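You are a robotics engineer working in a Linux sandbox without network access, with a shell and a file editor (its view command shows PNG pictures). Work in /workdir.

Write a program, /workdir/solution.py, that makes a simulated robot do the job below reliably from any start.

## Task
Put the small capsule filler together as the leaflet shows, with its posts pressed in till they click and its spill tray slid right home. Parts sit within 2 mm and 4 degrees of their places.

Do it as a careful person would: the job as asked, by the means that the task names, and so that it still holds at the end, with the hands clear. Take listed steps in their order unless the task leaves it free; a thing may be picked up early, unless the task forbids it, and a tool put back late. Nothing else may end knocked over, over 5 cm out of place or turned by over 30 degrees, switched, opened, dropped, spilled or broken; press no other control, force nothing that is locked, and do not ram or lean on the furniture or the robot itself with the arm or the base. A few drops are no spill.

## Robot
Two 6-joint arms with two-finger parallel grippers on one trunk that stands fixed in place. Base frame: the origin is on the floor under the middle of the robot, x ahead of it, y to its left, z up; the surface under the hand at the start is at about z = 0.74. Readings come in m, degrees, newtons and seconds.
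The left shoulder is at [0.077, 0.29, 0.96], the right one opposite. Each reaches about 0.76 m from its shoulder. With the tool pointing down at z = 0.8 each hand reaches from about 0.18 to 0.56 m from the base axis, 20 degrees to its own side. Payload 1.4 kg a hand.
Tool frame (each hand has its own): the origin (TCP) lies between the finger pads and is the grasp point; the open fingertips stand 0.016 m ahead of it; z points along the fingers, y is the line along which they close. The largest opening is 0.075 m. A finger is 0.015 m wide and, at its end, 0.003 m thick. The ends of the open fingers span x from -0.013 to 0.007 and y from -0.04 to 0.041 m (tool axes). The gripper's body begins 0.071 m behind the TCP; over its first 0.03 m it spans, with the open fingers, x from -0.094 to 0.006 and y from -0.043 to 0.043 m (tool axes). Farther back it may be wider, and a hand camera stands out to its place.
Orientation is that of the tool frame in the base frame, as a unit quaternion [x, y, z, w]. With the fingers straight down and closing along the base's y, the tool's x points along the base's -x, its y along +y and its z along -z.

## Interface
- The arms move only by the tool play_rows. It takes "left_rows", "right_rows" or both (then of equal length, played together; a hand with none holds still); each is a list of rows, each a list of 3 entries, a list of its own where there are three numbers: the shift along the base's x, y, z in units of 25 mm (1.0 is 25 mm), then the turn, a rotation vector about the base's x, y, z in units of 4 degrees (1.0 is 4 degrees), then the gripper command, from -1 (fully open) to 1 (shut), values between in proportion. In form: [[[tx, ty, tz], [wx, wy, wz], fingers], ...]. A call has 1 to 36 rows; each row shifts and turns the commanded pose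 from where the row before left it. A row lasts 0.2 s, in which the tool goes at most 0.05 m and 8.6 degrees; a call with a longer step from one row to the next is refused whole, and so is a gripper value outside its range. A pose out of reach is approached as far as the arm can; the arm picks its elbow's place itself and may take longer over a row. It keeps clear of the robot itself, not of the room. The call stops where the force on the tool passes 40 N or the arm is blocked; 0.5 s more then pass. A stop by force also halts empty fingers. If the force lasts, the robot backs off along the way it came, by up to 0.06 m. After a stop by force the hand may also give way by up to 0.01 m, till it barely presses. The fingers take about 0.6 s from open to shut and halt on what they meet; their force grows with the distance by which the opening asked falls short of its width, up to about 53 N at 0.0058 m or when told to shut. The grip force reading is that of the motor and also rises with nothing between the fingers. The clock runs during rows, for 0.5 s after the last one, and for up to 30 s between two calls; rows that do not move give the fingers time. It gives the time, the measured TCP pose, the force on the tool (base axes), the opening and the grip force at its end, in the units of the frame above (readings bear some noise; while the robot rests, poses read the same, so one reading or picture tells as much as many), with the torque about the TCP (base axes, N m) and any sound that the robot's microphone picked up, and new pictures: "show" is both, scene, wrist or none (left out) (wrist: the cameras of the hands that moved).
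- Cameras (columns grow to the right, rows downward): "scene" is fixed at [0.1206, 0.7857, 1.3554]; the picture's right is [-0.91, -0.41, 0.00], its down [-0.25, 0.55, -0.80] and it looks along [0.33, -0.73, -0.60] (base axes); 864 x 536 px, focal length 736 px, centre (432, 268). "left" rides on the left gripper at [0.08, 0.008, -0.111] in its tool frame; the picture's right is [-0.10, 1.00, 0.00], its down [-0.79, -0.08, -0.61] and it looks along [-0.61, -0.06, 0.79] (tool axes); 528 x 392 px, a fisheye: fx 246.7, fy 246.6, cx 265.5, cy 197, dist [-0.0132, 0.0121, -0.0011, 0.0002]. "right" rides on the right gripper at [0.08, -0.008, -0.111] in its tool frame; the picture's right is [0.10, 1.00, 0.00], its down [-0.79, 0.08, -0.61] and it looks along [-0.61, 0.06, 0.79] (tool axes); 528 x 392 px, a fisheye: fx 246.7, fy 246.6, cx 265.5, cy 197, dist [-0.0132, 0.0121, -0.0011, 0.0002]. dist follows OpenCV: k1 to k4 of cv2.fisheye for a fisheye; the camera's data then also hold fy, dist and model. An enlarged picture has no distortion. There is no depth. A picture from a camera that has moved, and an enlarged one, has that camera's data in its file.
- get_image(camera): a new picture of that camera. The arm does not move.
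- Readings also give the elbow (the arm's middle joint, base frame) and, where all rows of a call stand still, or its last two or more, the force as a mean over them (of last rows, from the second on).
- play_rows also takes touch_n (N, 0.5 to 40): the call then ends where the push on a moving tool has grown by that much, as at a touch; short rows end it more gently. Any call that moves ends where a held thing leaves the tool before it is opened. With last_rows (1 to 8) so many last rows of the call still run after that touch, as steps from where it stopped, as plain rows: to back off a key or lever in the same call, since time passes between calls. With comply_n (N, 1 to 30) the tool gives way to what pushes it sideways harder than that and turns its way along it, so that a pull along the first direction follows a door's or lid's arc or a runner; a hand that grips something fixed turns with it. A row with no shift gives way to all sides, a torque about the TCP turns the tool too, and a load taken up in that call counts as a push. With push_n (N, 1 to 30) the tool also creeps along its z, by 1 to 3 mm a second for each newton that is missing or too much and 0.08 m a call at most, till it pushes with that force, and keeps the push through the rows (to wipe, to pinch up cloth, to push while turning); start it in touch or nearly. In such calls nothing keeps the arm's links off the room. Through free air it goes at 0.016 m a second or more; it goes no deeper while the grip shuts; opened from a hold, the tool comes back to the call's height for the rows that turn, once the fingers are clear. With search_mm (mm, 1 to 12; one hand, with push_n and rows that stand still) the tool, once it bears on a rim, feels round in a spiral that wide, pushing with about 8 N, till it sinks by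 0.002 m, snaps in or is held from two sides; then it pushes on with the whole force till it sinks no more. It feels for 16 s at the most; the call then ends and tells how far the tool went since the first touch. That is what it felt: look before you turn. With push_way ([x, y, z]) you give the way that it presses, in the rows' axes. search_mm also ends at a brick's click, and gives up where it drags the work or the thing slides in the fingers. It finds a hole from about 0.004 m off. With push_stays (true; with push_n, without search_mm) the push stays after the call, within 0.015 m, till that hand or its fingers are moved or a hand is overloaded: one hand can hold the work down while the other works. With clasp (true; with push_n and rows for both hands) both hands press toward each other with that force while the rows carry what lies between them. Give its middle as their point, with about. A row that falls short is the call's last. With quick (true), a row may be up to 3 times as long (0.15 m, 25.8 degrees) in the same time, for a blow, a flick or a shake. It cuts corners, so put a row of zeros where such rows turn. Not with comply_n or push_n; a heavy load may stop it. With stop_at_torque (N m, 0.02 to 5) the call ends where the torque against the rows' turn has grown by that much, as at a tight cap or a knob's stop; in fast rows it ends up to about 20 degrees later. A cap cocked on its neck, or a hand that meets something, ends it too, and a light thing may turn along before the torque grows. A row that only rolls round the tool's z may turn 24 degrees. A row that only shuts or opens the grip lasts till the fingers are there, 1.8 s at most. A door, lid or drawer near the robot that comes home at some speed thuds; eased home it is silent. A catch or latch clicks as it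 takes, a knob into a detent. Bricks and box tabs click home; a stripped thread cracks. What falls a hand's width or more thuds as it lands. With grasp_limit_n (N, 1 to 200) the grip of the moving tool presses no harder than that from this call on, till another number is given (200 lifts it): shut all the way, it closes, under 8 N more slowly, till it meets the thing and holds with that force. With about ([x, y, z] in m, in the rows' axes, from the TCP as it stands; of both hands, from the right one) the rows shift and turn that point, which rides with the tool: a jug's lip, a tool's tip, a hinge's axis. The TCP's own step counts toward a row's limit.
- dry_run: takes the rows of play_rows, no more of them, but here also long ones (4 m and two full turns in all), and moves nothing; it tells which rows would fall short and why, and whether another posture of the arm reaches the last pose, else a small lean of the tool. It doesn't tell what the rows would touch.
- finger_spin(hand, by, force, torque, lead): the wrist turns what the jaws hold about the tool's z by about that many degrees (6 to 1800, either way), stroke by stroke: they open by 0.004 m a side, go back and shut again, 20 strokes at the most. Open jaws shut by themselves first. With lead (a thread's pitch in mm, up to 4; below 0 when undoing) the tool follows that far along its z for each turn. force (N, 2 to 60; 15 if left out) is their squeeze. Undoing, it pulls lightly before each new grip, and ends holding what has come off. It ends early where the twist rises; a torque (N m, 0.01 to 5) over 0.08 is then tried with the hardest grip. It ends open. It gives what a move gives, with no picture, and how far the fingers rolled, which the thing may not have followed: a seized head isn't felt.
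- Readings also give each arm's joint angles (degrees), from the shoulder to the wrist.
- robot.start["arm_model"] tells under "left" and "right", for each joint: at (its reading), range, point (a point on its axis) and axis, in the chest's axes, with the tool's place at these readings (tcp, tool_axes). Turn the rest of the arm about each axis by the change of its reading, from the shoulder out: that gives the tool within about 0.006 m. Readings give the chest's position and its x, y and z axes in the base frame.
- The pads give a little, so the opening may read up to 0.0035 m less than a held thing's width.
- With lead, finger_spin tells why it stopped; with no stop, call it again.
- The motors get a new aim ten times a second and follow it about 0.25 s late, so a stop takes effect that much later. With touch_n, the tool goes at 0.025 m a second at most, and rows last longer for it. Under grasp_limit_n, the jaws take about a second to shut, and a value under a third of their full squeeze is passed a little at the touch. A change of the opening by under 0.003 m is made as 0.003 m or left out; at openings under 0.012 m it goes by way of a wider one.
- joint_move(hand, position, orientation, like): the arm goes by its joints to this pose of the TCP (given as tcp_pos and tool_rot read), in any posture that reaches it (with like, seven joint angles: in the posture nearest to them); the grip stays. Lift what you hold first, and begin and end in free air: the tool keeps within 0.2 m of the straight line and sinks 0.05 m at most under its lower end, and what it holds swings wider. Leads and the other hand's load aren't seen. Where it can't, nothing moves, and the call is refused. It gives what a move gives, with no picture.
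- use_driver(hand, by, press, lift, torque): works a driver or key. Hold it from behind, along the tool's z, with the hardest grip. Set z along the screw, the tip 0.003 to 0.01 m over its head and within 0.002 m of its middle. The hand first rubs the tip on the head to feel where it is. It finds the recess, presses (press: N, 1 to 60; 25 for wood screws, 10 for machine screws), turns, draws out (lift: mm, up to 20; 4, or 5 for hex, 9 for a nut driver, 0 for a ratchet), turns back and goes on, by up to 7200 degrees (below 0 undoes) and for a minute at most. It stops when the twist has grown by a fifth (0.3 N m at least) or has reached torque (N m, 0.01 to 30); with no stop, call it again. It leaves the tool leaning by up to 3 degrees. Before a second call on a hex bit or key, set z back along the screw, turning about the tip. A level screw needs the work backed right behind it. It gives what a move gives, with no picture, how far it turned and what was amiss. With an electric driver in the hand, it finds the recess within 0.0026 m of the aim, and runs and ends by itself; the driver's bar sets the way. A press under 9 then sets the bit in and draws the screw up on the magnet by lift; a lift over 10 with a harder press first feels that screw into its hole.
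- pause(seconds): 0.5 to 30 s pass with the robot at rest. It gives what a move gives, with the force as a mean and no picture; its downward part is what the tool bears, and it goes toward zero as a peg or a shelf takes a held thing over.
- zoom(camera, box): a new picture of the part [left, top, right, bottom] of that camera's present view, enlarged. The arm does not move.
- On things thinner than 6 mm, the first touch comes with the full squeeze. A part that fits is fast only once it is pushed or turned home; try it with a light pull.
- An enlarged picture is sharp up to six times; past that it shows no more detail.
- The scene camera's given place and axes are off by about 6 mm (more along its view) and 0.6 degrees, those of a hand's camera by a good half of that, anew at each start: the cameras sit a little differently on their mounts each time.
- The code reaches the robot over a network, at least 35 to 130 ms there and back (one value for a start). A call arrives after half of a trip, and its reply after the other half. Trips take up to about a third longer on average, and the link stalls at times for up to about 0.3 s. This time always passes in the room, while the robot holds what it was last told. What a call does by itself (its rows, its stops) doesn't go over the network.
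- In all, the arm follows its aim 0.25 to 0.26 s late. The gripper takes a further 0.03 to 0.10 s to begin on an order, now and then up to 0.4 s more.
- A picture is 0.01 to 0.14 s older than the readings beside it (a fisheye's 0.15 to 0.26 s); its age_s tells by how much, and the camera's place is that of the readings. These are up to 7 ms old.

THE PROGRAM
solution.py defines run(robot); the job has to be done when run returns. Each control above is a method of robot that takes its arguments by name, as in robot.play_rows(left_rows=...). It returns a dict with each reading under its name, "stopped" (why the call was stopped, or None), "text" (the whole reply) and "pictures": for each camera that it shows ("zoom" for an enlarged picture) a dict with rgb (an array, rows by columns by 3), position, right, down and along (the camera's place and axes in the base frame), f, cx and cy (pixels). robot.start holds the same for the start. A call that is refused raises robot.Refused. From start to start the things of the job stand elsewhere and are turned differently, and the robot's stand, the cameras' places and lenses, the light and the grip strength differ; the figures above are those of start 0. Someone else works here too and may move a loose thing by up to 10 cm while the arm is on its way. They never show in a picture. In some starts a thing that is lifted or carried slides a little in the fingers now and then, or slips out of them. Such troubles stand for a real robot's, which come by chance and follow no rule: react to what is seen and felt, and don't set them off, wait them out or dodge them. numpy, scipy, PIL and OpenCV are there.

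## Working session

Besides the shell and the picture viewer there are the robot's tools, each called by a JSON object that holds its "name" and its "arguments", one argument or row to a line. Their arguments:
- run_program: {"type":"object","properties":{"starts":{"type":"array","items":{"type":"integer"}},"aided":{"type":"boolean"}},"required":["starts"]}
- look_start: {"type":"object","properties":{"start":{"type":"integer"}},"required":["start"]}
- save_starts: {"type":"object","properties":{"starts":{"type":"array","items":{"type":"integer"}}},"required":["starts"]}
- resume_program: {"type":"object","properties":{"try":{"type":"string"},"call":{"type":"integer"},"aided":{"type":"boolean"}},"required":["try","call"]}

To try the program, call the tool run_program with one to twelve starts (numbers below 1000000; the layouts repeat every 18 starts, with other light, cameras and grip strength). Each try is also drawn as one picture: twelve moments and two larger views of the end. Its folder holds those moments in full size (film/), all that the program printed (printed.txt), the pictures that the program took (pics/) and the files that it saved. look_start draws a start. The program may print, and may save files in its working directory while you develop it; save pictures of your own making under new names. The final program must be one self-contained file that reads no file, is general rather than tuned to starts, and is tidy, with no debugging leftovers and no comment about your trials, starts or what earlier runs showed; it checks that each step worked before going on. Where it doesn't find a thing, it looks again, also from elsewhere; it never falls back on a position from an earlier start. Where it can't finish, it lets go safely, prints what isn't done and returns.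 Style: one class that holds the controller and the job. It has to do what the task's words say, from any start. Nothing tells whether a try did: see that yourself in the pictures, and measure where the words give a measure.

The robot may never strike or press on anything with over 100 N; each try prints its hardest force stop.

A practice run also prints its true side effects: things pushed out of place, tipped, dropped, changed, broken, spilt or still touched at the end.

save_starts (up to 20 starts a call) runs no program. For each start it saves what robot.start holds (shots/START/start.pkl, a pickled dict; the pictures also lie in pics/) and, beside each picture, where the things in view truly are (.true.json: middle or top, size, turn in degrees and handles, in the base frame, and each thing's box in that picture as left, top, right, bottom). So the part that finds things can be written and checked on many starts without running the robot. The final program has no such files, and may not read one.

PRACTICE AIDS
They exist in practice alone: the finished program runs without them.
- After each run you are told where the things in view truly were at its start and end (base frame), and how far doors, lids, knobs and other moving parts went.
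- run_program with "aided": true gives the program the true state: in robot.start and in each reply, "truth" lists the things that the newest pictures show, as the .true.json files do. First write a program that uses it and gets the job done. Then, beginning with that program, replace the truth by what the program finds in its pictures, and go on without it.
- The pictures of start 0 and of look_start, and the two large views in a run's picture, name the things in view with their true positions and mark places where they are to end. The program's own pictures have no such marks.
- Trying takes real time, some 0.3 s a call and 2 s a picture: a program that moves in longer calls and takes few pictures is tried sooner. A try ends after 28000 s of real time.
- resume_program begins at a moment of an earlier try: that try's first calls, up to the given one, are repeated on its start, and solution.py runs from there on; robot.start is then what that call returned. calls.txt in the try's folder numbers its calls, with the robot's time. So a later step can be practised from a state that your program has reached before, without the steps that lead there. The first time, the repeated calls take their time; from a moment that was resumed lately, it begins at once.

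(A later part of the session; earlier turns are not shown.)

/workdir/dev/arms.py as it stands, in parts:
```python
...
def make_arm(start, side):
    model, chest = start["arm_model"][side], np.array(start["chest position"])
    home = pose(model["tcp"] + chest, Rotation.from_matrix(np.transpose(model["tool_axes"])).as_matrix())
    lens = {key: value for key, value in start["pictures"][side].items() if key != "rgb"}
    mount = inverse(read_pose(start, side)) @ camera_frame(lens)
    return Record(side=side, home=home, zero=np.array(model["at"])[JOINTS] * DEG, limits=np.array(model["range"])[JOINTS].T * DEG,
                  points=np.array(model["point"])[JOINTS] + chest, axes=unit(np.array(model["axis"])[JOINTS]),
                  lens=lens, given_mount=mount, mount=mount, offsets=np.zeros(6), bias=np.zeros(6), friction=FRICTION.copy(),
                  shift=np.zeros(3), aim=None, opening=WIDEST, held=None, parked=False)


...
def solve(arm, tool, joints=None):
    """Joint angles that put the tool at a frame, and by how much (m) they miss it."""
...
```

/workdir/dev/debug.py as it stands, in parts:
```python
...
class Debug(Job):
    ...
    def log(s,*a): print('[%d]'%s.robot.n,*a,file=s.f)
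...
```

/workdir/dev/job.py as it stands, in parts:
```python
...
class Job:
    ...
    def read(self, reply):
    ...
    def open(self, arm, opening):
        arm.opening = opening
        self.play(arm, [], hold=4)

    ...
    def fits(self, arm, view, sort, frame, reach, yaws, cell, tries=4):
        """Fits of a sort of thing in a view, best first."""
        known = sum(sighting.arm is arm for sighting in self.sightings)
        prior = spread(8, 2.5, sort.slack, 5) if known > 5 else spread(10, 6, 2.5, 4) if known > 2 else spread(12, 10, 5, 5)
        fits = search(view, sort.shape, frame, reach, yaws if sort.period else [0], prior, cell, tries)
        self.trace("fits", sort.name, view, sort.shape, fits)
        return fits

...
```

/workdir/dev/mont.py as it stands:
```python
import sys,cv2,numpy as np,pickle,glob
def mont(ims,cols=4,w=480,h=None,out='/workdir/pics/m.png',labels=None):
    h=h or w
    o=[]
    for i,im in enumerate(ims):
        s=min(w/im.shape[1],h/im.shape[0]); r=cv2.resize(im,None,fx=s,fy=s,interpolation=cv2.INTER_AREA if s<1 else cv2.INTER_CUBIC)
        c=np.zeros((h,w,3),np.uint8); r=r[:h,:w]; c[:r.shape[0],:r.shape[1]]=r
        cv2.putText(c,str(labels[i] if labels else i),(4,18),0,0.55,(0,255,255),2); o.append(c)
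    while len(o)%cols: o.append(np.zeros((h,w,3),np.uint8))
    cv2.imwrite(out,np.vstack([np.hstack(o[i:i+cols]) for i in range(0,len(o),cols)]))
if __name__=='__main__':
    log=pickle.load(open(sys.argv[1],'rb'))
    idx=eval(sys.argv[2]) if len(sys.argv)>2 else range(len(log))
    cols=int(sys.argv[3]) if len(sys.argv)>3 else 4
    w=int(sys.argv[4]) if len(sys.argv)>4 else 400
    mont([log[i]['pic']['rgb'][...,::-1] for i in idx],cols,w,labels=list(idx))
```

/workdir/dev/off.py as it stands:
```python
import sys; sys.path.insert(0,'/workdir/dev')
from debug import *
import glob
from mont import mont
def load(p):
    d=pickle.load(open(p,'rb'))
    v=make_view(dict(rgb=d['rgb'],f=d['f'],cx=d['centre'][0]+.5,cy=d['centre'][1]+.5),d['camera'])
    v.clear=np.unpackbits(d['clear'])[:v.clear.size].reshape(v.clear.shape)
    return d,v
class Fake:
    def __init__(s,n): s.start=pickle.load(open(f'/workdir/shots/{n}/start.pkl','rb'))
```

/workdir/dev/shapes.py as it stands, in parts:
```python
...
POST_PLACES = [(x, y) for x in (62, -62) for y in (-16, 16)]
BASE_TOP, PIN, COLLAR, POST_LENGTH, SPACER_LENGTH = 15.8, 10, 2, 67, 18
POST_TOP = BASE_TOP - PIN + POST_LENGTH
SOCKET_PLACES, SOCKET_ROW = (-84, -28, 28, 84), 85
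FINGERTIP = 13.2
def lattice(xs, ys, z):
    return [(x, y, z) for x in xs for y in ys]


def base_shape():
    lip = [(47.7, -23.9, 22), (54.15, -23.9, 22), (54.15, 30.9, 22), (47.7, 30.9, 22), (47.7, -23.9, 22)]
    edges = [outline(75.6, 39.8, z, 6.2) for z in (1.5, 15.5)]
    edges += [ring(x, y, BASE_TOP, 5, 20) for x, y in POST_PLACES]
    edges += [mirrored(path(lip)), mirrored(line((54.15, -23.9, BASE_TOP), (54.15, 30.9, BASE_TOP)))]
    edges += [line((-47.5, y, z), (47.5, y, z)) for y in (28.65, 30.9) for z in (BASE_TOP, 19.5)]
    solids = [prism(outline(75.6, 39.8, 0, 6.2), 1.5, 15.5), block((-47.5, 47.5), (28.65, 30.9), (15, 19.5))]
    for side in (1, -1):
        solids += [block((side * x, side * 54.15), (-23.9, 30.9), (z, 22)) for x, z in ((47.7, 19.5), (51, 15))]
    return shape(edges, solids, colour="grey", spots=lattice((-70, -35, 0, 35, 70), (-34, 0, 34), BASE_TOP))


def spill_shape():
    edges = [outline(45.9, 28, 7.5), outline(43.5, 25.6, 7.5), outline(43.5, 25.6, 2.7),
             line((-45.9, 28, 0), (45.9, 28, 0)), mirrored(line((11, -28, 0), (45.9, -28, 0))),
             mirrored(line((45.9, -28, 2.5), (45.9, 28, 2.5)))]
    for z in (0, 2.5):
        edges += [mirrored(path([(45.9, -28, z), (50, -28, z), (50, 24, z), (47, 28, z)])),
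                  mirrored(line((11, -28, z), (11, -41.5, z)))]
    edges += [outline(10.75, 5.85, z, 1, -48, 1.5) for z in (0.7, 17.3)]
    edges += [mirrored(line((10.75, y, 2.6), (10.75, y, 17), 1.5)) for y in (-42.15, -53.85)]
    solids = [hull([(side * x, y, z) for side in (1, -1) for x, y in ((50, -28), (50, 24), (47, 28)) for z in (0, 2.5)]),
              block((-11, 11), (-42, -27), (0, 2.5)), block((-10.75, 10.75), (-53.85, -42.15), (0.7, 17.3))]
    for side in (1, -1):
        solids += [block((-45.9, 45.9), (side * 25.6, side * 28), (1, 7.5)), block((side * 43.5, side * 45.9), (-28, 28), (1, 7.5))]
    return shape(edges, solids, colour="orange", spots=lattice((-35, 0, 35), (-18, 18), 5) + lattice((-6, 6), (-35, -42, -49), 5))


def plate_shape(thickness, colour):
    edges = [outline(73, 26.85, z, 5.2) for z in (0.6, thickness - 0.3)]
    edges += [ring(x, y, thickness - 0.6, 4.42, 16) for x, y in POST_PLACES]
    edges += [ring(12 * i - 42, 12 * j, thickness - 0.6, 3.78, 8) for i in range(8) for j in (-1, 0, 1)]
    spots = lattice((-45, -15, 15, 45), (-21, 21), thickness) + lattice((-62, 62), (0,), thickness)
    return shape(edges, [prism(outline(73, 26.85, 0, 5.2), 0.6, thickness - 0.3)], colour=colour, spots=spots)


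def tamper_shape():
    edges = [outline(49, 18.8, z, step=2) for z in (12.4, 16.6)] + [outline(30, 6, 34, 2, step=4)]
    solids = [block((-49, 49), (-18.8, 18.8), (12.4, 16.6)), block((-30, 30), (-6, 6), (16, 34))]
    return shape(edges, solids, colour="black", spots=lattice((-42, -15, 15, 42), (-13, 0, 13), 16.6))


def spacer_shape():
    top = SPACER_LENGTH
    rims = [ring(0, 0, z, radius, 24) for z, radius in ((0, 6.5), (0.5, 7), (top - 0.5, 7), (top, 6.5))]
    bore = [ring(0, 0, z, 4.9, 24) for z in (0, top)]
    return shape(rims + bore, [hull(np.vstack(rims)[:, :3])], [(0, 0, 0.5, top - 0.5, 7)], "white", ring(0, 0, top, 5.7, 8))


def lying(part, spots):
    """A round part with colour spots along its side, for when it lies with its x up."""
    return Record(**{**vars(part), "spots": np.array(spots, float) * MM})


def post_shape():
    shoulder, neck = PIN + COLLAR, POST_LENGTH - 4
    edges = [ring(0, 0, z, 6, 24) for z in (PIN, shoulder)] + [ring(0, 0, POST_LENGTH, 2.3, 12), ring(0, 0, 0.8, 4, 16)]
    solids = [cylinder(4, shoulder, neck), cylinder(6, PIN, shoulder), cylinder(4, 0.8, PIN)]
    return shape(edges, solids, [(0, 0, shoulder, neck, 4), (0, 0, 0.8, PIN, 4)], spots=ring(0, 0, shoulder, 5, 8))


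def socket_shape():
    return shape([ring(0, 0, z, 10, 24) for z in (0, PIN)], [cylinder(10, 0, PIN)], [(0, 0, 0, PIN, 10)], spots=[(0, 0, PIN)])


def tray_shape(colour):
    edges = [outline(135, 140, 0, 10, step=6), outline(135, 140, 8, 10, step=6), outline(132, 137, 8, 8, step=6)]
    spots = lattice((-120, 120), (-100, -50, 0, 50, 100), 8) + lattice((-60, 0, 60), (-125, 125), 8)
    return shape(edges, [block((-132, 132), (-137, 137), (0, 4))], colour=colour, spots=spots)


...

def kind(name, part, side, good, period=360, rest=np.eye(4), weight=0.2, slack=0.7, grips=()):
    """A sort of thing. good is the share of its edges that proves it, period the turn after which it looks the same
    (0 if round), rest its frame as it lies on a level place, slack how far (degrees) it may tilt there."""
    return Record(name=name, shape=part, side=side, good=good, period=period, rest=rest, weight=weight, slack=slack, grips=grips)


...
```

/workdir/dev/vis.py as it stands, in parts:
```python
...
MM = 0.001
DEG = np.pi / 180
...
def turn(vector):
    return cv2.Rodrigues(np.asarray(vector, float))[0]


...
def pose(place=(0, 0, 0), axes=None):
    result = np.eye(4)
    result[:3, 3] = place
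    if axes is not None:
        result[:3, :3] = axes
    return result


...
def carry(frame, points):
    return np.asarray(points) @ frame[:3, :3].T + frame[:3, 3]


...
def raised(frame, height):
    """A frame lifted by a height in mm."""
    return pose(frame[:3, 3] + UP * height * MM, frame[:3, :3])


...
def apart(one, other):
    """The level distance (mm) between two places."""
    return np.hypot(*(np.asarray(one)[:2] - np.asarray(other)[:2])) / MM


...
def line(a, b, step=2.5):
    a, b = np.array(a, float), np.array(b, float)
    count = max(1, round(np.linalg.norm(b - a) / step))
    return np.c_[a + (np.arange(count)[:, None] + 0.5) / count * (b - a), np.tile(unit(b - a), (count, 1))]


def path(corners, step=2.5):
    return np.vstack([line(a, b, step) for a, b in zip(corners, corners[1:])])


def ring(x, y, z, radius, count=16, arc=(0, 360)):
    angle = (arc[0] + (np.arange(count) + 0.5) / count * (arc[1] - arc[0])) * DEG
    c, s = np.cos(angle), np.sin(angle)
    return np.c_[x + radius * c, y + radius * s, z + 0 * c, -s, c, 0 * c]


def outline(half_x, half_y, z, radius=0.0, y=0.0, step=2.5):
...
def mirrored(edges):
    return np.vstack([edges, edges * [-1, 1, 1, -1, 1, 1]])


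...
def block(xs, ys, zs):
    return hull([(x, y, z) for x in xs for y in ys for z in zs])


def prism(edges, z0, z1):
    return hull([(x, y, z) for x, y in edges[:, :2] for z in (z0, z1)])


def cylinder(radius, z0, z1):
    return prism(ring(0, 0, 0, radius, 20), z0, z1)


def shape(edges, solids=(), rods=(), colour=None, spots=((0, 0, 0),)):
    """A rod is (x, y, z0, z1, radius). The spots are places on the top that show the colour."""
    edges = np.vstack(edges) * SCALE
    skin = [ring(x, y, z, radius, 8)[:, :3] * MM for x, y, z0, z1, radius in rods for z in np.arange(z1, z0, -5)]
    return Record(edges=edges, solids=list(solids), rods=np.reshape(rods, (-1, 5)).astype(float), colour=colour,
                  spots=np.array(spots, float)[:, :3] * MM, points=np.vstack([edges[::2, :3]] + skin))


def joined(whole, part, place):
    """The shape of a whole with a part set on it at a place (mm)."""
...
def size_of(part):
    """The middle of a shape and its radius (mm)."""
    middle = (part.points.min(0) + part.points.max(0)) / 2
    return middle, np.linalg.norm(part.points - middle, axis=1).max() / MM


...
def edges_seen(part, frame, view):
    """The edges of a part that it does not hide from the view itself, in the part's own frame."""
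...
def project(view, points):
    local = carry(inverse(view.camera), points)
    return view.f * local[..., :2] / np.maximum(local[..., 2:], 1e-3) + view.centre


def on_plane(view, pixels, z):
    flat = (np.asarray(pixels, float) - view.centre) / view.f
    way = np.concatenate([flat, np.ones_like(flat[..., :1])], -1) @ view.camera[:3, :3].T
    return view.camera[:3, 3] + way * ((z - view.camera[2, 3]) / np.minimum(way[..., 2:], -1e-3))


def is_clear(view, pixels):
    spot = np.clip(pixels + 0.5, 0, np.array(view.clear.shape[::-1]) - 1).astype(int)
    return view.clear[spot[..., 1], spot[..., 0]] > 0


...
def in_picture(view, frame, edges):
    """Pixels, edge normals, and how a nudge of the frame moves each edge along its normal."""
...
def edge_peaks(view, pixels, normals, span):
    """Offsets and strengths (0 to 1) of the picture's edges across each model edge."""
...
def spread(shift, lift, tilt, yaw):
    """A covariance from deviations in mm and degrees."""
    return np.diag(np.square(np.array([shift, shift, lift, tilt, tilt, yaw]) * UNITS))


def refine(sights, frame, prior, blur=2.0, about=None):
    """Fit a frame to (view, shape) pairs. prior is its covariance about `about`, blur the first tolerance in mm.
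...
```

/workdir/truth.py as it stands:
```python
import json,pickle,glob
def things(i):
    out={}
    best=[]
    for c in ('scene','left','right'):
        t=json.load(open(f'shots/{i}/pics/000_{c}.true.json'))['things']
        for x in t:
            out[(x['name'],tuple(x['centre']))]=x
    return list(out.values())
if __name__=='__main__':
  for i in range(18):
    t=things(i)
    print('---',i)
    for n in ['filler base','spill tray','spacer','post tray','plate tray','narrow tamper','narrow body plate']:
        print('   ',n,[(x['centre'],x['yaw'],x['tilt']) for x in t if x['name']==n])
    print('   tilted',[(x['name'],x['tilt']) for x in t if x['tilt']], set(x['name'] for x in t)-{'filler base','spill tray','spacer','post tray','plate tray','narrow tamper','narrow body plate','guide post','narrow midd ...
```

View /workdir/pics/m.png

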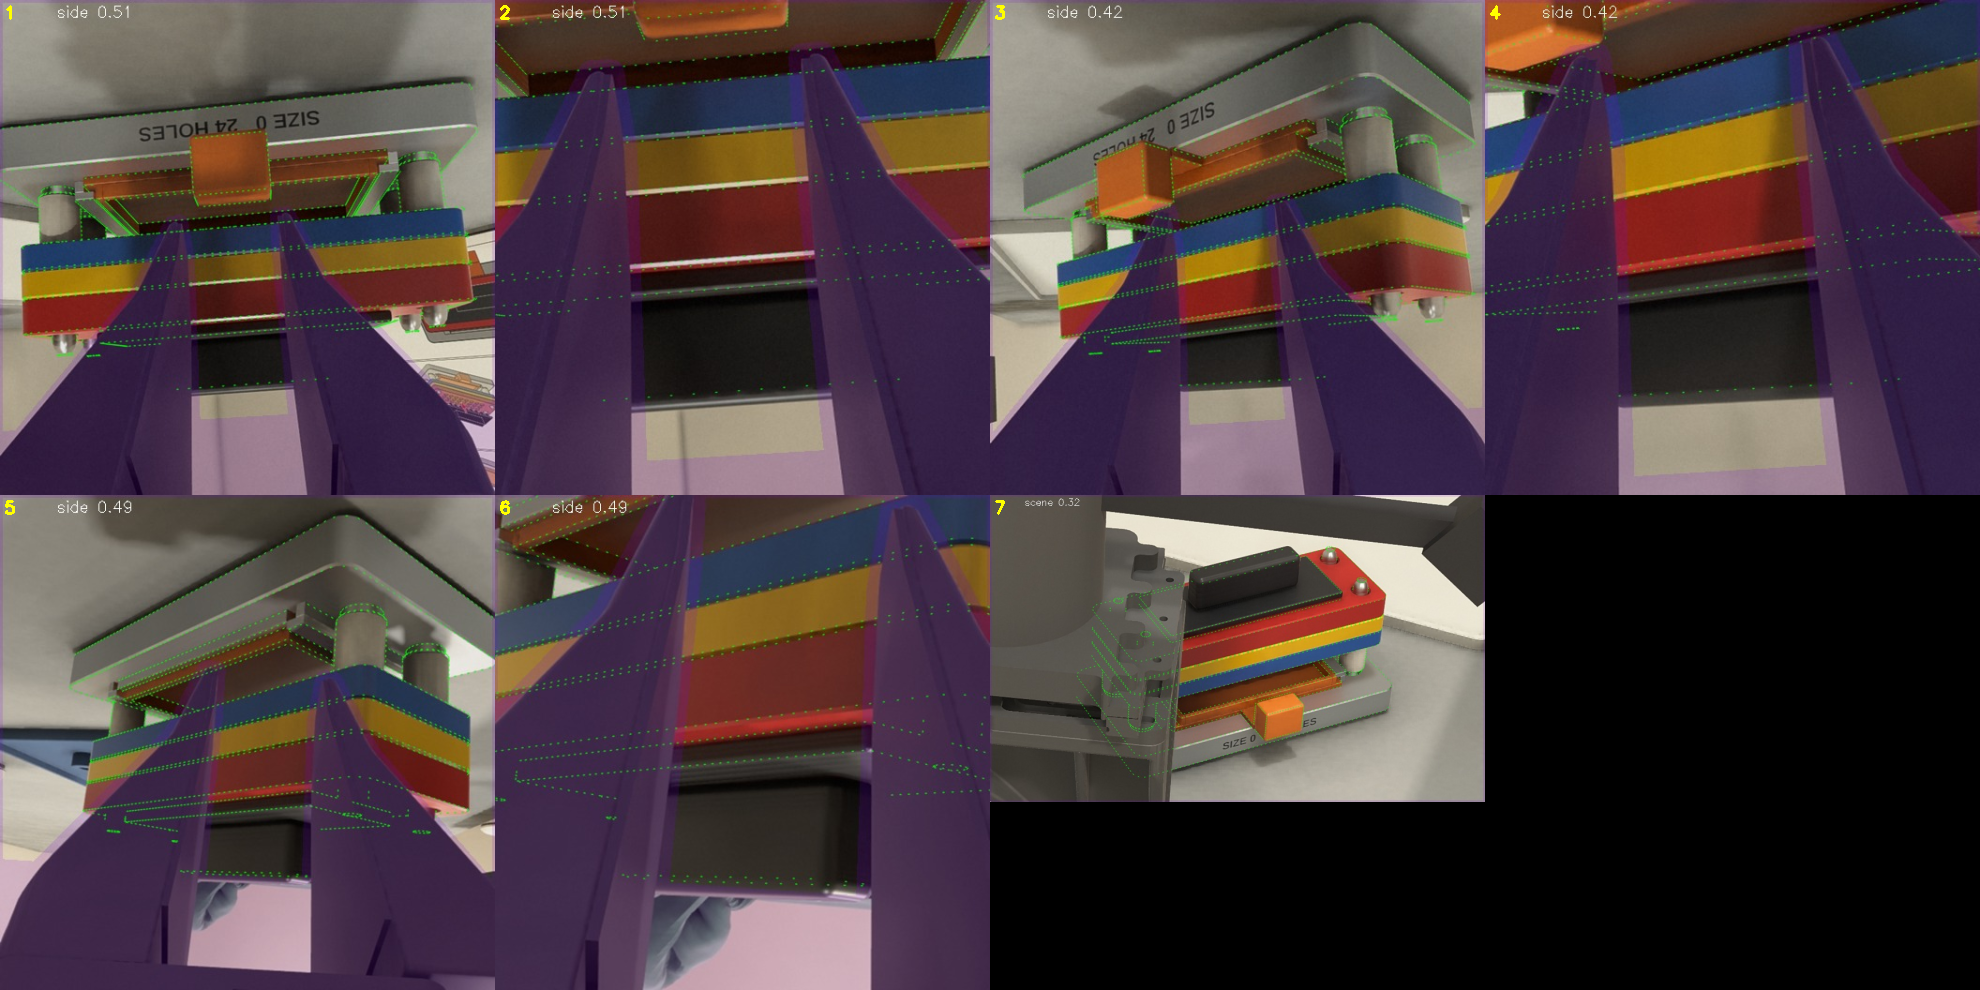

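```bash
cd /workdir/dev && cat > pf.py <<'E'
from off import *
import re
def views(run,pat,n=99):
    out=[]
    for l in open(f'/workdir/runs/{run}/log.txt'):
        m=re.match(r'\[\d+\] #(\d+) (.*?) \d\.\d\d',l)
        if m and re.fullmatch(pat,m[2]): d,v=load(f'/workdir/runs/{run}/dbg/{int(m[1]):03d}.pkl'); out.append([v,d['frame']])
    return out[::max(1,len(out)//n)]
def pfit(build,P,V,fixed=(),iters=5,tilt=3):
    names=[k for k in P if k not in fixed]; P=dict(P)
    for it in range(iters):
        S=build(**P); SS=[build(**{**P,k:P[k]+1e-3}) for k in names]; N=np.eye(len(names))*1.; g=np.zeros(len(names)); sc=[]
        for e in V:
            v=e[0]; fit=refine([(v,S)],e[1],spread(5,5,tilt,3),1.5 if it<2 else .8); F=e[1]=fit.frame; sc.append(fit.score)
            E=edges_seen(S,F,v); Es=[edges_seen(x,F,v) for x in SS]
            if any(len(x)!=len(E) for x in Es): continue
            p,n,J=in_picture(v,F,E); D=np.array([((in_picture(v,F,x)[0]-p)*n).sum(1)/1e-3 for x in Es]).T
            k=is_clear(v,p); p,n,J,D=p[k],n[k],J[k],D[k]
            sig=max(.7,(.45,.3,.2,.15,.15,.15,.15)[it]*MM*np.median(np.linalg.norm(J[:,:3],axis=1)))
            pl,st=edge_peaks(v,p,n,int(3*sig+2)); b=st*np.exp(-.5*(pl/sig)**2); t=b.sum(1); w=t/(t+.15)/(2*sig)**2; r=(b*pl).sum(1)/(t+1e-12)
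            A=J.T@(J*w[:,None])+np.linalg.inv(spread(5,5,tilt,3)); B=J.T@(D*w[:,None]); Ai=np.linalg.inv(A)
            N+=D.T@(D*w[:,None])-B.T@Ai@B; g+=D.T@(w*r)-B.T@Ai@(J.T@(w*r))
        x=np.linalg.solve(N,g)*1.5
        for k,d in zip(names,x): P[k]+=d
        if it in(0,iters-1): print('score %.3f'%np.mean(sc),' '.join('%s %.2f±%.2f'%(k,P[k],s) for k,s in zip(names,np.sqrt(np.diag(np.linalg.inv(N))))))
    return P
E
cat > t6.py <<'E'
from pf import *
def post(pin,sh,rc,L,rt,neck,z0,r):
    edges = [ring(0, 0, z, rc, 24) for z in (pin, sh)] + [ring(0, 0, L, rt, 12), ring(0, 0, z0, r, 16)]
    solids = [cylinder(r, sh, neck), cylinder(rc, pin, sh), cylinder(r, z0, pin)]
    return shape(edges, solids, [(0, 0, sh, 63, r), (0, 0, 1.5, 9.5, r)])
V=views('018_start0','held post',8)+views('018_start0','racked post',4)+views('018_start0','set post',4)
pfit(post,dict(pin=10,sh=13,rc=6,L=67,rt=2.3,neck=63,z0=.8,r=4),V,fixed=('L','neck','pin'),iters=6)
def plate(T):
  def f(hx,hy,rad,zb,zt,rp,rh,px,py,pitch):
    edges = [outline(hx, hy, z, rad) for z in (zb, zt)]
    edges += [ring(x*px, y*py, T, rp, 16) for x in(1,-1) for y in(1,-1)]
    edges += [ring(pitch*(i-3.5), pitch*j, T, rh, 8) for i in range(8) for j in (-1, 0, 1)]
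    return shape(edges, [prism(outline(hx, hy, 0, rad), zb, zt)])
  return f
for n,T in(('blue',9),('yellow',9),('red',12)):
    V=views('021_start0','(held )?%s plate'%n)
    pfit(plate(T),dict(hx=73,hy=26.9,rad=5.2,zb=.5,zt=T-.4,rp=5.2,rh=4,px=62,py=16,pitch=12),V,fixed=('px',),iters=6)
def tamper(hx,hy,zb,zt,gx,gy,gz):
    edges = [outline(hx, hy, z, step=2) for z in (zb, zt)] + [outline(gx, gy, gz, 2, step=4)]
    return shape(edges, [block((-hx, hx), (-hy, hy), (zb, zt)), block((-gx, gx), (-gy, gy), (14, gz))])
V=views('021_start0','(held |set )?tamper')
for e in V: e[1]=raised(e[1],2.4)
pfit(tamper,dict(hx=49,hy=18.8,zb=10.2,zt=14,gx=30,gy=6.4,gz=33),V,fixed=('hx','zb'),iters=6)
E
python3 t6.py
```

```text
score 0.509 sh 13.02±0.23 rc 5.99±0.07 rt 2.32±0.09 z0 1.01±0.36 r 3.95±0.04
score 0.524 sh 13.11±0.09 rc 5.98±0.04 rt 2.16±0.04 z0 1.07±0.15 r 3.97±0.03
score 0.616 hx 73.03±0.11 hy 26.85±0.10 rad 5.18±0.27 zb 0.75±0.55 zt 8.76±0.28 rp 4.87±0.06 rh 3.81±0.03 py 16.27±0.09 pitch 12.06±0.02
score 0.684 hx 72.74±0.07 hy 26.73±0.07 rad 5.06±0.17 zb 1.07±0.36 zt 8.91±0.18 rp 4.80±0.03 rh 3.79±0.02 py 16.34±0.05 pitch 12.03±0.02
score 0.609 hx 72.91±0.11 hy 26.70±0.12 rad 5.13±0.34 zb 0.80±0.97 zt 8.79±0.44 rp 4.97±0.06 rh 3.77±0.03 py 16.05±0.09 pitch 12.05±0.03
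score 0.705 hx 72.46±0.06 hy 26.55±0.08 rad 5.12±0.21 zb 6.13±0.89 zt 8.94±0.30 rp 4.76±0.04 rh 3.76±0.02 py 16.12±0.06 pitch 11.97±0.02
score 0.653 hx 73.07±0.12 hy 26.85±0.11 rad 5.21±0.31 zb 0.12±0.57 zt 11.70±0.27 rp 4.98±0.06 rh 3.82±0.04 py 16.24±0.10 pitch 12.06±0.03
score 0.725 hx 73.10±0.07 hy 26.91±0.07 rad 5.09±0.19 zb 0.19±0.40 zt 11.70±0.18 rp 4.96±0.04 rh 3.82±0.02 py 16.47±0.06 pitch 12.08±0.02
score 0.751 hy 18.70±0.15 zt 14.02±0.30 gx 29.31±0.38 gy 6.35±0.10 gz 33.29±0.63
score 0.773 hy 18.87±0.10 zt 14.18±0.14 gx 29.16±0.15 gy 6.33±0.05 gz 34.13±0.42
```

```bash
cd /workdir/dev && cat > t5.py <<'E'
from off import *
ims=[]
def crop(run,k,pt,S,w=70,h=70,f=7):
    d,v=load('/workdir/runs/%s/dbg/%03d.pkl'%(run,k)); F=d['frame']; c=project(v,carry(F,np.array(pt)*MM)).astype(int)
    x0,y0=(c-[w//2,h//2]).clip(0,np.array(v.rgb.shape[1::-1])-[w,h]); im=v.rgb[y0:y0+h,x0:x0+w,::-1]; im=cv2.resize(((im/255.)**.7*290).clip(0,255).astype(np.uint8),None,fx=f,fy=f,interpolation=cv2.INTER_CUBIC)
    ims.append(im)
crop('021_start0',42,(-62,16,9),0); crop('021_start0',42,(-36,6,9),0); crop('021_start0',64,(-62,16,12),0); crop('021_start0',64,(-36,6,12),0)
crop('021_start0',53,(-62,16,9),0); crop('021_start0',53,(-36,6,9),0)
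import re
ks=[int(m[1]) for m in re.finditer(r'#(\d+) held post',open('/workdir/runs/018_start0/log.txt').read())]
crop('018_start0',ks[0],(0,0,7),0,122,122,4);ims[-1]=cv2.resize(ims[-1],(490,490))
crop('021_start0',79,(-40,0,14),0,163,163,3);ims[-1]=cv2.resize(ims[-1],(490,490))
cv2.imwrite('/workdir/pics/m.png',np.vstack([np.hstack(ims[:4]),np.hstack(ims[4:])]))
E
python3 t5.py
```

```text
(no output)
```

View /workdir/pics/m.png

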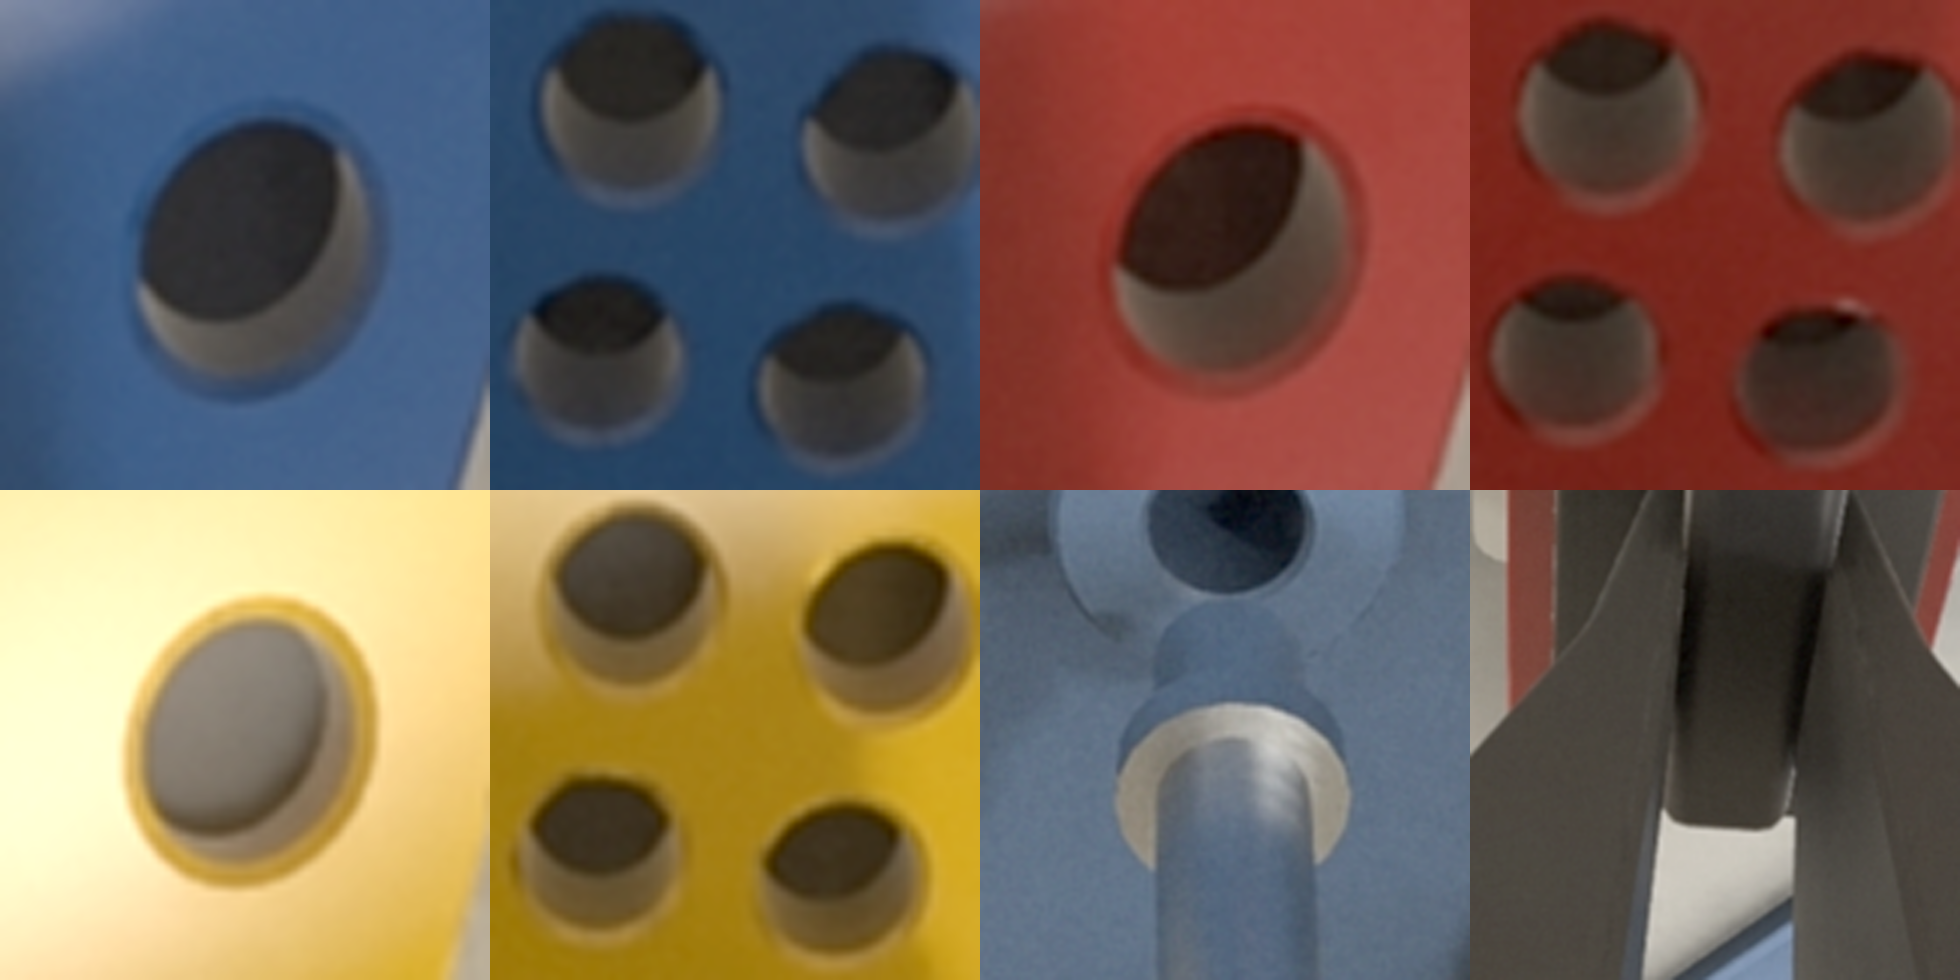

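```bash
cd /workdir/dev && cat > t6.py <<'E'
from pf import *
def plate(T):
  def f(hx,hy,rad,zb,zt,rp,rh,px,py,pitch):
    edges = [outline(hx, hy, z, rad) for z in (zb, zt)]
    edges += [ring(x*px, y*py, T-.6, rp, 16) for x in(1,-1) for y in(1,-1)]
    edges += [ring(pitch*(i-3.5), pitch*j, T-.4, rh, 8) for i in range(8) for j in (-1, 0, 1)]
    return shape(edges, [prism(outline(hx, hy, 0, rad), zb, T-.6)])
  return f
for n,T in(('blue',9),('yellow',9),('red',12)):
    V=views('021_start0','(held )?%s plate'%n)
    pfit(plate(T),dict(hx=73,hy=26.9,rad=5.2,zb=.5,zt=T-.4,rp=4.4,rh=3.8,px=62,py=16,pitch=12),V,fixed=('px','py','zb'),iters=6)
def asm(hx,hy,rad,zb,zt,top,sh,L,rt,xi,xo,y0,y1,zr,ys,zs,px,py,sy):
    lip = [(xi, y0, zr), (xo, y0, zr), (xo, y1, zr), (xi, y1, zr), (xi, y0, zr)]
    edges = [outline(hx, hy, z, rad) for z in (zb, zt)]
    edges += [mirrored(path(lip)), mirrored(line((xo, y0, top), (xo, y1, top)))]
    edges += [line((-47.5, y, z), (47.5, y, z)) for y in (ys, y1) for z in (top, zs)]
    solids = [prism(outline(hx, hy, 0, rad), zb, zt), block((-47.5, 47.5), (ys, y1), (15, zs))]
    for side in (1, -1):
        solids += [block((side * x, side * xo), (y0, y1), (z, zr)) for x, z in ((xi, 19.5), (51, 15))]
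    S=shape(edges, solids)
    P=shape([ring(0, 0, z, 6, 24) for z in (top, sh)] + [ring(0, 0, L, rt, 12)],[cylinder(4, sh, 69), cylinder(6, top, sh)], [(0, 0, 19.2, 69, 4)])
    for x in(1,-1):
        for y in(1,-1): S=joined(S,P,(x*px,y*py,0))
    return joined(S,SP,(0,sy,top))
SP=spill_shape()
V=views('018_start0','assembly')[-14::3]+views('021_start0','assembly')[:3]
pfit(asm,dict(hx=75.6,hy=39.8,rad=6.2,zb=1.5,zt=15.5,top=16,sh=19,L=73,rt=2.2,xi=47.7,xo=54.15,y0=-23.9,y1=30.9,zr=22,ys=28.65,zs=19.5,px=62,py=16,sy=.5),V,fixed=('px','top'),iters=6)
E
python3 t6.py
```

```text
score 0.688 hx 72.94±0.09 hy 26.85±0.09 rad 5.20±0.27 zt 8.26±0.25 rp 4.54±0.05 rh 3.80±0.03 pitch 12.06±0.02
score 0.713 hx 72.95±0.05 hy 26.87±0.05 rad 5.06±0.17 zt 8.36±0.16 rp 4.50±0.03 rh 3.81±0.02 pitch 12.05±0.01
score 0.703 hx 72.88±0.10 hy 26.78±0.12 rad 5.08±0.34 zt 8.09±0.44 rp 4.46±0.05 rh 3.80±0.03 pitch 12.02±0.03
score 0.714 hx 72.91±0.06 hy 26.80±0.13 rad 5.01±0.21 zt 8.33±0.59 rp 4.46±0.03 rh 3.78±0.02 pitch 12.03±0.02
score 0.724 hx 72.97±0.10 hy 26.78±0.09 rad 5.26±0.30 zt 11.33±0.24 rp 4.57±0.06 rh 3.83±0.04 pitch 12.04±0.03
score 0.747 hx 72.97±0.06 hy 26.81±0.06 rad 5.12±0.19 zt 11.42±0.15 rp 4.53±0.03 rh 3.81±0.02 pitch 12.05±0.02
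score 0.588 hx 75.93±0.12 hy 40.06±0.06 rad 6.62±0.32 zb 1.81±0.20 zt 15.16±0.14 sh 18.81±0.13 L 72.88±0.13 rt 2.15±0.10 xi 47.36±0.18 xo 54.25±0.11 y0 -24.41±0.18 y1 30.42±0.26 zr 22.27±0.13 ys 28.65±1.00 zs 19.43±0.48 py 16.06±0.03 sy 0.20±0.05
score 0.635 hx 75.99±0.07 hy 40.08±0.04 rad 6.34±0.19 zb 1.94±0.12 zt 14.96±0.08 sh 18.81±0.08 L 73.01±0.08 rt 2.13±0.06 xi 47.50±0.10 xo 54.19±0.06 y0 -24.35±0.10 y1 30.81±0.16 zr 22.19±0.08 ys 28.65±1.00 zs 16.89±0.50 py 16.06±0.02 sy 0.26±0.03
```

```bash
cd /workdir && cp -r dev dev_old1 && python3 - <<'E'
p='dev/shapes.py'; s=open(p).read()
def rep(a,b,n=1):
    global s
    assert s.count(a)>=1,a
    s=s.replace(a,b)
rep('= 15.8, 10, 2, 67, 18','= 16, 10, 3, 67, 18')
a=s.index('def base_shape'); b=s.index('def spill_shape')
s=s[:a]+'''def base_shape():
    lip = [(47.5, -24.3, 22.2), (54.2, -24.3, 22.2), (54.2, 30.8, 22.2), (47.5, 30.8, 22.2), (47.5, -24.3, 22.2)]
    edges = [outline(76, 40, z, 6.3) for z in (1.9, 15)]
    edges += [ring(x, y, BASE_TOP, 5, 20) for x, y in POST_PLACES]
    edges += [mirrored(path(lip)), mirrored(line((54.2, -24.3, BASE_TOP), (54.2, 30.8, BASE_TOP)))]
    edges += [line((-47.5, y, z), (47.5, y, z)) for y in (28.6, 30.8) for z in (BASE_TOP, 19.5)]
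    solids = [prism(outline(76, 40, 0, 6.3), 1.9, 15), block((-47.5, 47.5), (28.6, 30.8), (15, 19.5))]
    for side in (1, -1):
        solids += [block((side * x, side * 54.2), (-24.3, 30.8), (z, 22.2)) for x, z in ((47.5, 19.5), (51, 15))]
    return shape(edges, solids, colour="grey", spots=lattice((-70, -35, 0, 35, 70), (-34, 0, 34), BASE_TOP))


'''+s[b:]
a=s.index('def plate_shape'); b=s.index('def spacer_shape')
s=s[:a]+'''def plate_shape(thickness, colour):
    edges = [outline(72.95, 26.85, z, 5.1) for z in (0.5, thickness - 0.6)]
    edges += [ring(x, y, thickness - 0.6, 4.5, 16) for x, y in POST_PLACES]
    edges += [ring(12 * i - 42, 12 * j, thickness - 0.4, 3.8, 8) for i in range(8) for j in (-1, 0, 1)]
    spots = lattice((-45, -15, 15, 45), (-21, 21), thickness) + lattice((-62, 62), (0,), thickness)
    return shape(edges, [prism(outline(72.95, 26.85, 0, 5.1), 0.5, thickness - 0.6)], colour=colour, spots=spots)


def tamper_shape():
    edges = [outline(49, 18.85, z, step=2) for z in (TAMPER_PINS + 0.2, 14.1)] + [outline(29.3, 6.35, 34, 2, step=4)]
    solids = [block((-49, 49), (-18.85, 18.85), (TAMPER_PINS + 0.2, 14.1)), block((-29.3, 29.3), (-6.35, 6.35), (14, 34))]
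    tamper = shape(edges, solids, colour="black", spots=lattice((-42, -15, 15, 42), (-13, 0, 13), 14))
    tamper.points = np.vstack([tamper.points, np.array(lattice((-42, 42), (-12, 12), 0)) * MM])
    return tamper


'''+s[b:]
rep('SOCKET_PLACES, SOCKET_ROW','TAMPER_PINS = 10\nSOCKET_PLACES, SOCKET_ROW')
rep('ring(0, 0, POST_LENGTH, 2.3, 12), ring(0, 0, 0.8, 4, 16)]','ring(0, 0, POST_LENGTH, 2.15, 12), ring(0, 0, 1, 4, 16)]')
rep('cylinder(4, 0.8, PIN)]','cylinder(4, 1, PIN)]'); rep('(0, 0, 0.8, PIN, 4)','(0, 0, 1, PIN, 4)')
a=s.index('def kind(')
s=s[:a]+'''def kind(name, part, good, period=360, rest=np.eye(4), weight=0.2, slack=0.7, grips=()):
    """A sort of thing. good is the share of its edges that proves it, period the turn after which it looks the same
    (0 if round), rest its frame as it lies on a level place, slack how far (degrees) it may tilt there."""
    return Record(name=name, shape=part, good=good, period=period, rest=rest, weight=weight, slack=slack, grips=grips)


def grips(place, width, opening, headings, leans, easiest=8, tip=0):
    """Ways to take a thing, with the fingertips down to a place (mm, on the level that it rests on)."""
    return [Record(place=np.array(place) * MM, width=width, opening=opening, heading=yaw, lean=lean,
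                   tip=tip * np.cos(yaw * DEG), cost=abs(lean - easiest) / 20) for yaw in headings for lean in leans]


def all_kinds():
    round_about, both_ways = (0, 30, -30, 60, -60, 90, -90), (0, 180)
    leans, steep = (-8, 0, 8, 16, 24, 32), (-32, -22, 0, 15, 30, 42)
    plate_grips = grips((0, 0, 1.5), 54, 68, both_ways, leans, 4)
    post_grips = grips((0, 0, 44), 8, 22, round_about, (6, 13, 20, 28), 13)
    kinds = [
        kind("post tray", tray_shape("blue"), 0.4, 180),
        kind("plate tray", tray_shape("grey"), 0.4, 180),
        kind("socket", socket_shape(), 0.5, 0),
        kind("base", base_shape(), 0.4, weight=5, grips=grips((0, -4.5, 5.6), 71, 75, both_ways, leans, tip=8)),
        kind("spill tray", spill_shape(), 0.45, slack=2,
             grips=grips((0, -48, 5), 21.5, 36, (90, -90), leans) + grips((0, -48, 6), 12, 24, both_ways, leans)),
        kind("racked post", joined(socket_shape(), post_shape(), (0, 0, 0)), 0.36, 0, slack=1, grips=post_grips),
        kind("post", post_shape(), 0.36, 0, slack=2, grips=post_grips),
        kind("lying post", lying(post_shape(), [(4, 0, z) for z in (5, 20, 35, 50)]), 0.4, 360,
             pose((44 * MM, 0, 6.5 * MM), turn((0, -92.3 * DEG, 0))), grips=grips((0, 0, 1), 8, 24, both_ways, steep)),
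        kind("spacer", spacer_shape(), 0.52, 0, grips=grips((0, 0, 7), 14, 28, round_about, (4, 13, 22, 32), 13)),
        kind("lying spacer", lying(spacer_shape(), [(7, 0, z) for z in (3, 7, 11, 15)]), 0.45, 180,
             pose((9 * MM, 0, 7 * MM), turn((0, -90 * DEG, 0))), grips=grips((0, 0, 1.5), 14, 30, both_ways, steep)),
        kind("blue plate", plate_shape(9, "blue"), 0.48, 180, weight=0.7, slack=1.5, grips=plate_grips),
        kind("yellow plate", plate_shape(9, "yellow"), 0.48, 180, weight=0.7, slack=1.5, grips=plate_grips),
        kind("red plate", plate_shape(12, "red"), 0.48, 180, weight=0.9, slack=1.5, grips=plate_grips),
        kind("tamper", tamper_shape(), 0.5, 180, weight=0.5, slack=4, grips=grips((0, 0, 19), 13, 30, both_ways, leans)),
    ]
    return {each.name: each for each in kinds}
'''
open(p,'w').write(s)
p='dev/arms.py'; s=open(p).read()
rep('held=None, parked=False)','held=None, parked=False, adrift=False)')
open(p,'w').write(s)
E
cat > dev/t7.py <<'E'
from off import *
import re
K=all_kinds()
j=Job(Fake(0)); j.sightings=[Record(arm=j.left)]*9
sys.path.insert(0,'/workdir'); os.chdir('/workdir')
from truth import things
for run in ('016_start0','016_start9','016_start17'):
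    T=[t for t in things(int(run.split('start')[1])) if t['name']=='spacer']; print(run,[(t['centre'][:2],t['tilt']) for t in T])
    for m in re.finditer(r'#(\d+) spacer ',open(f'runs/{run}/log.txt').read()):
        f=f'runs/{run}/dbg/{int(m[1]):03d}.pkl'
        if not os.path.exists(f): print('no',f); continue
        d,v=load(f); c=on_plane(v,v.centre,TRAY_FLOOR); o=[]
        for n in ('spacer','lying spacer','lying post'):
            so=K[n]; t=time.time(); fits=j.fits(j.left,v,so,pose(c)@so.rest,120,range(0,so.period,12),1.0,7)
            o.append(n+' '+' '.join('%.2f%s'%(x.score,'*' if min(apart(carry(x.frame,size_of(so.shape)[0]),t['centre']) for t in T)<16 else '') for x in fits)+' %.1fs'%(time.time()-t))
        print('  ',m[1],' | '.join(o))
E
python3 dev/t7.py
```

```text
016_start0 [([0.505, 0.239], 0), ([0.457, 0.407], 0), ([0.362, 0.369], 0), ([0.352, 0.151], 0)]
no runs/016_start0/dbg/022.pkl
no runs/016_start0/dbg/025.pkl
no runs/016_start0/dbg/028.pkl
no runs/016_start0/dbg/031.pkl
016_start9 [([0.318, 0.279], 0), ([0.352, 0.086], 0), ([0.435, 0.19], 0), ([0.56, 0.205], 90)]
no runs/016_start9/dbg/022.pkl
no runs/016_start9/dbg/025.pkl
no runs/016_start9/dbg/028.pkl
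no runs/016_start9/dbg/031.pkl
016_start17 [([0.608, 0.192], 0), ([0.539, 0.175], 90), ([0.453, 0.43], 0), ([0.518, 0.484], 90)]
no runs/016_start17/dbg/022.pkl
no runs/016_start17/dbg/025.pkl
no runs/016_start17/dbg/028.pkl
no runs/016_start17/dbg/031.pkl
```

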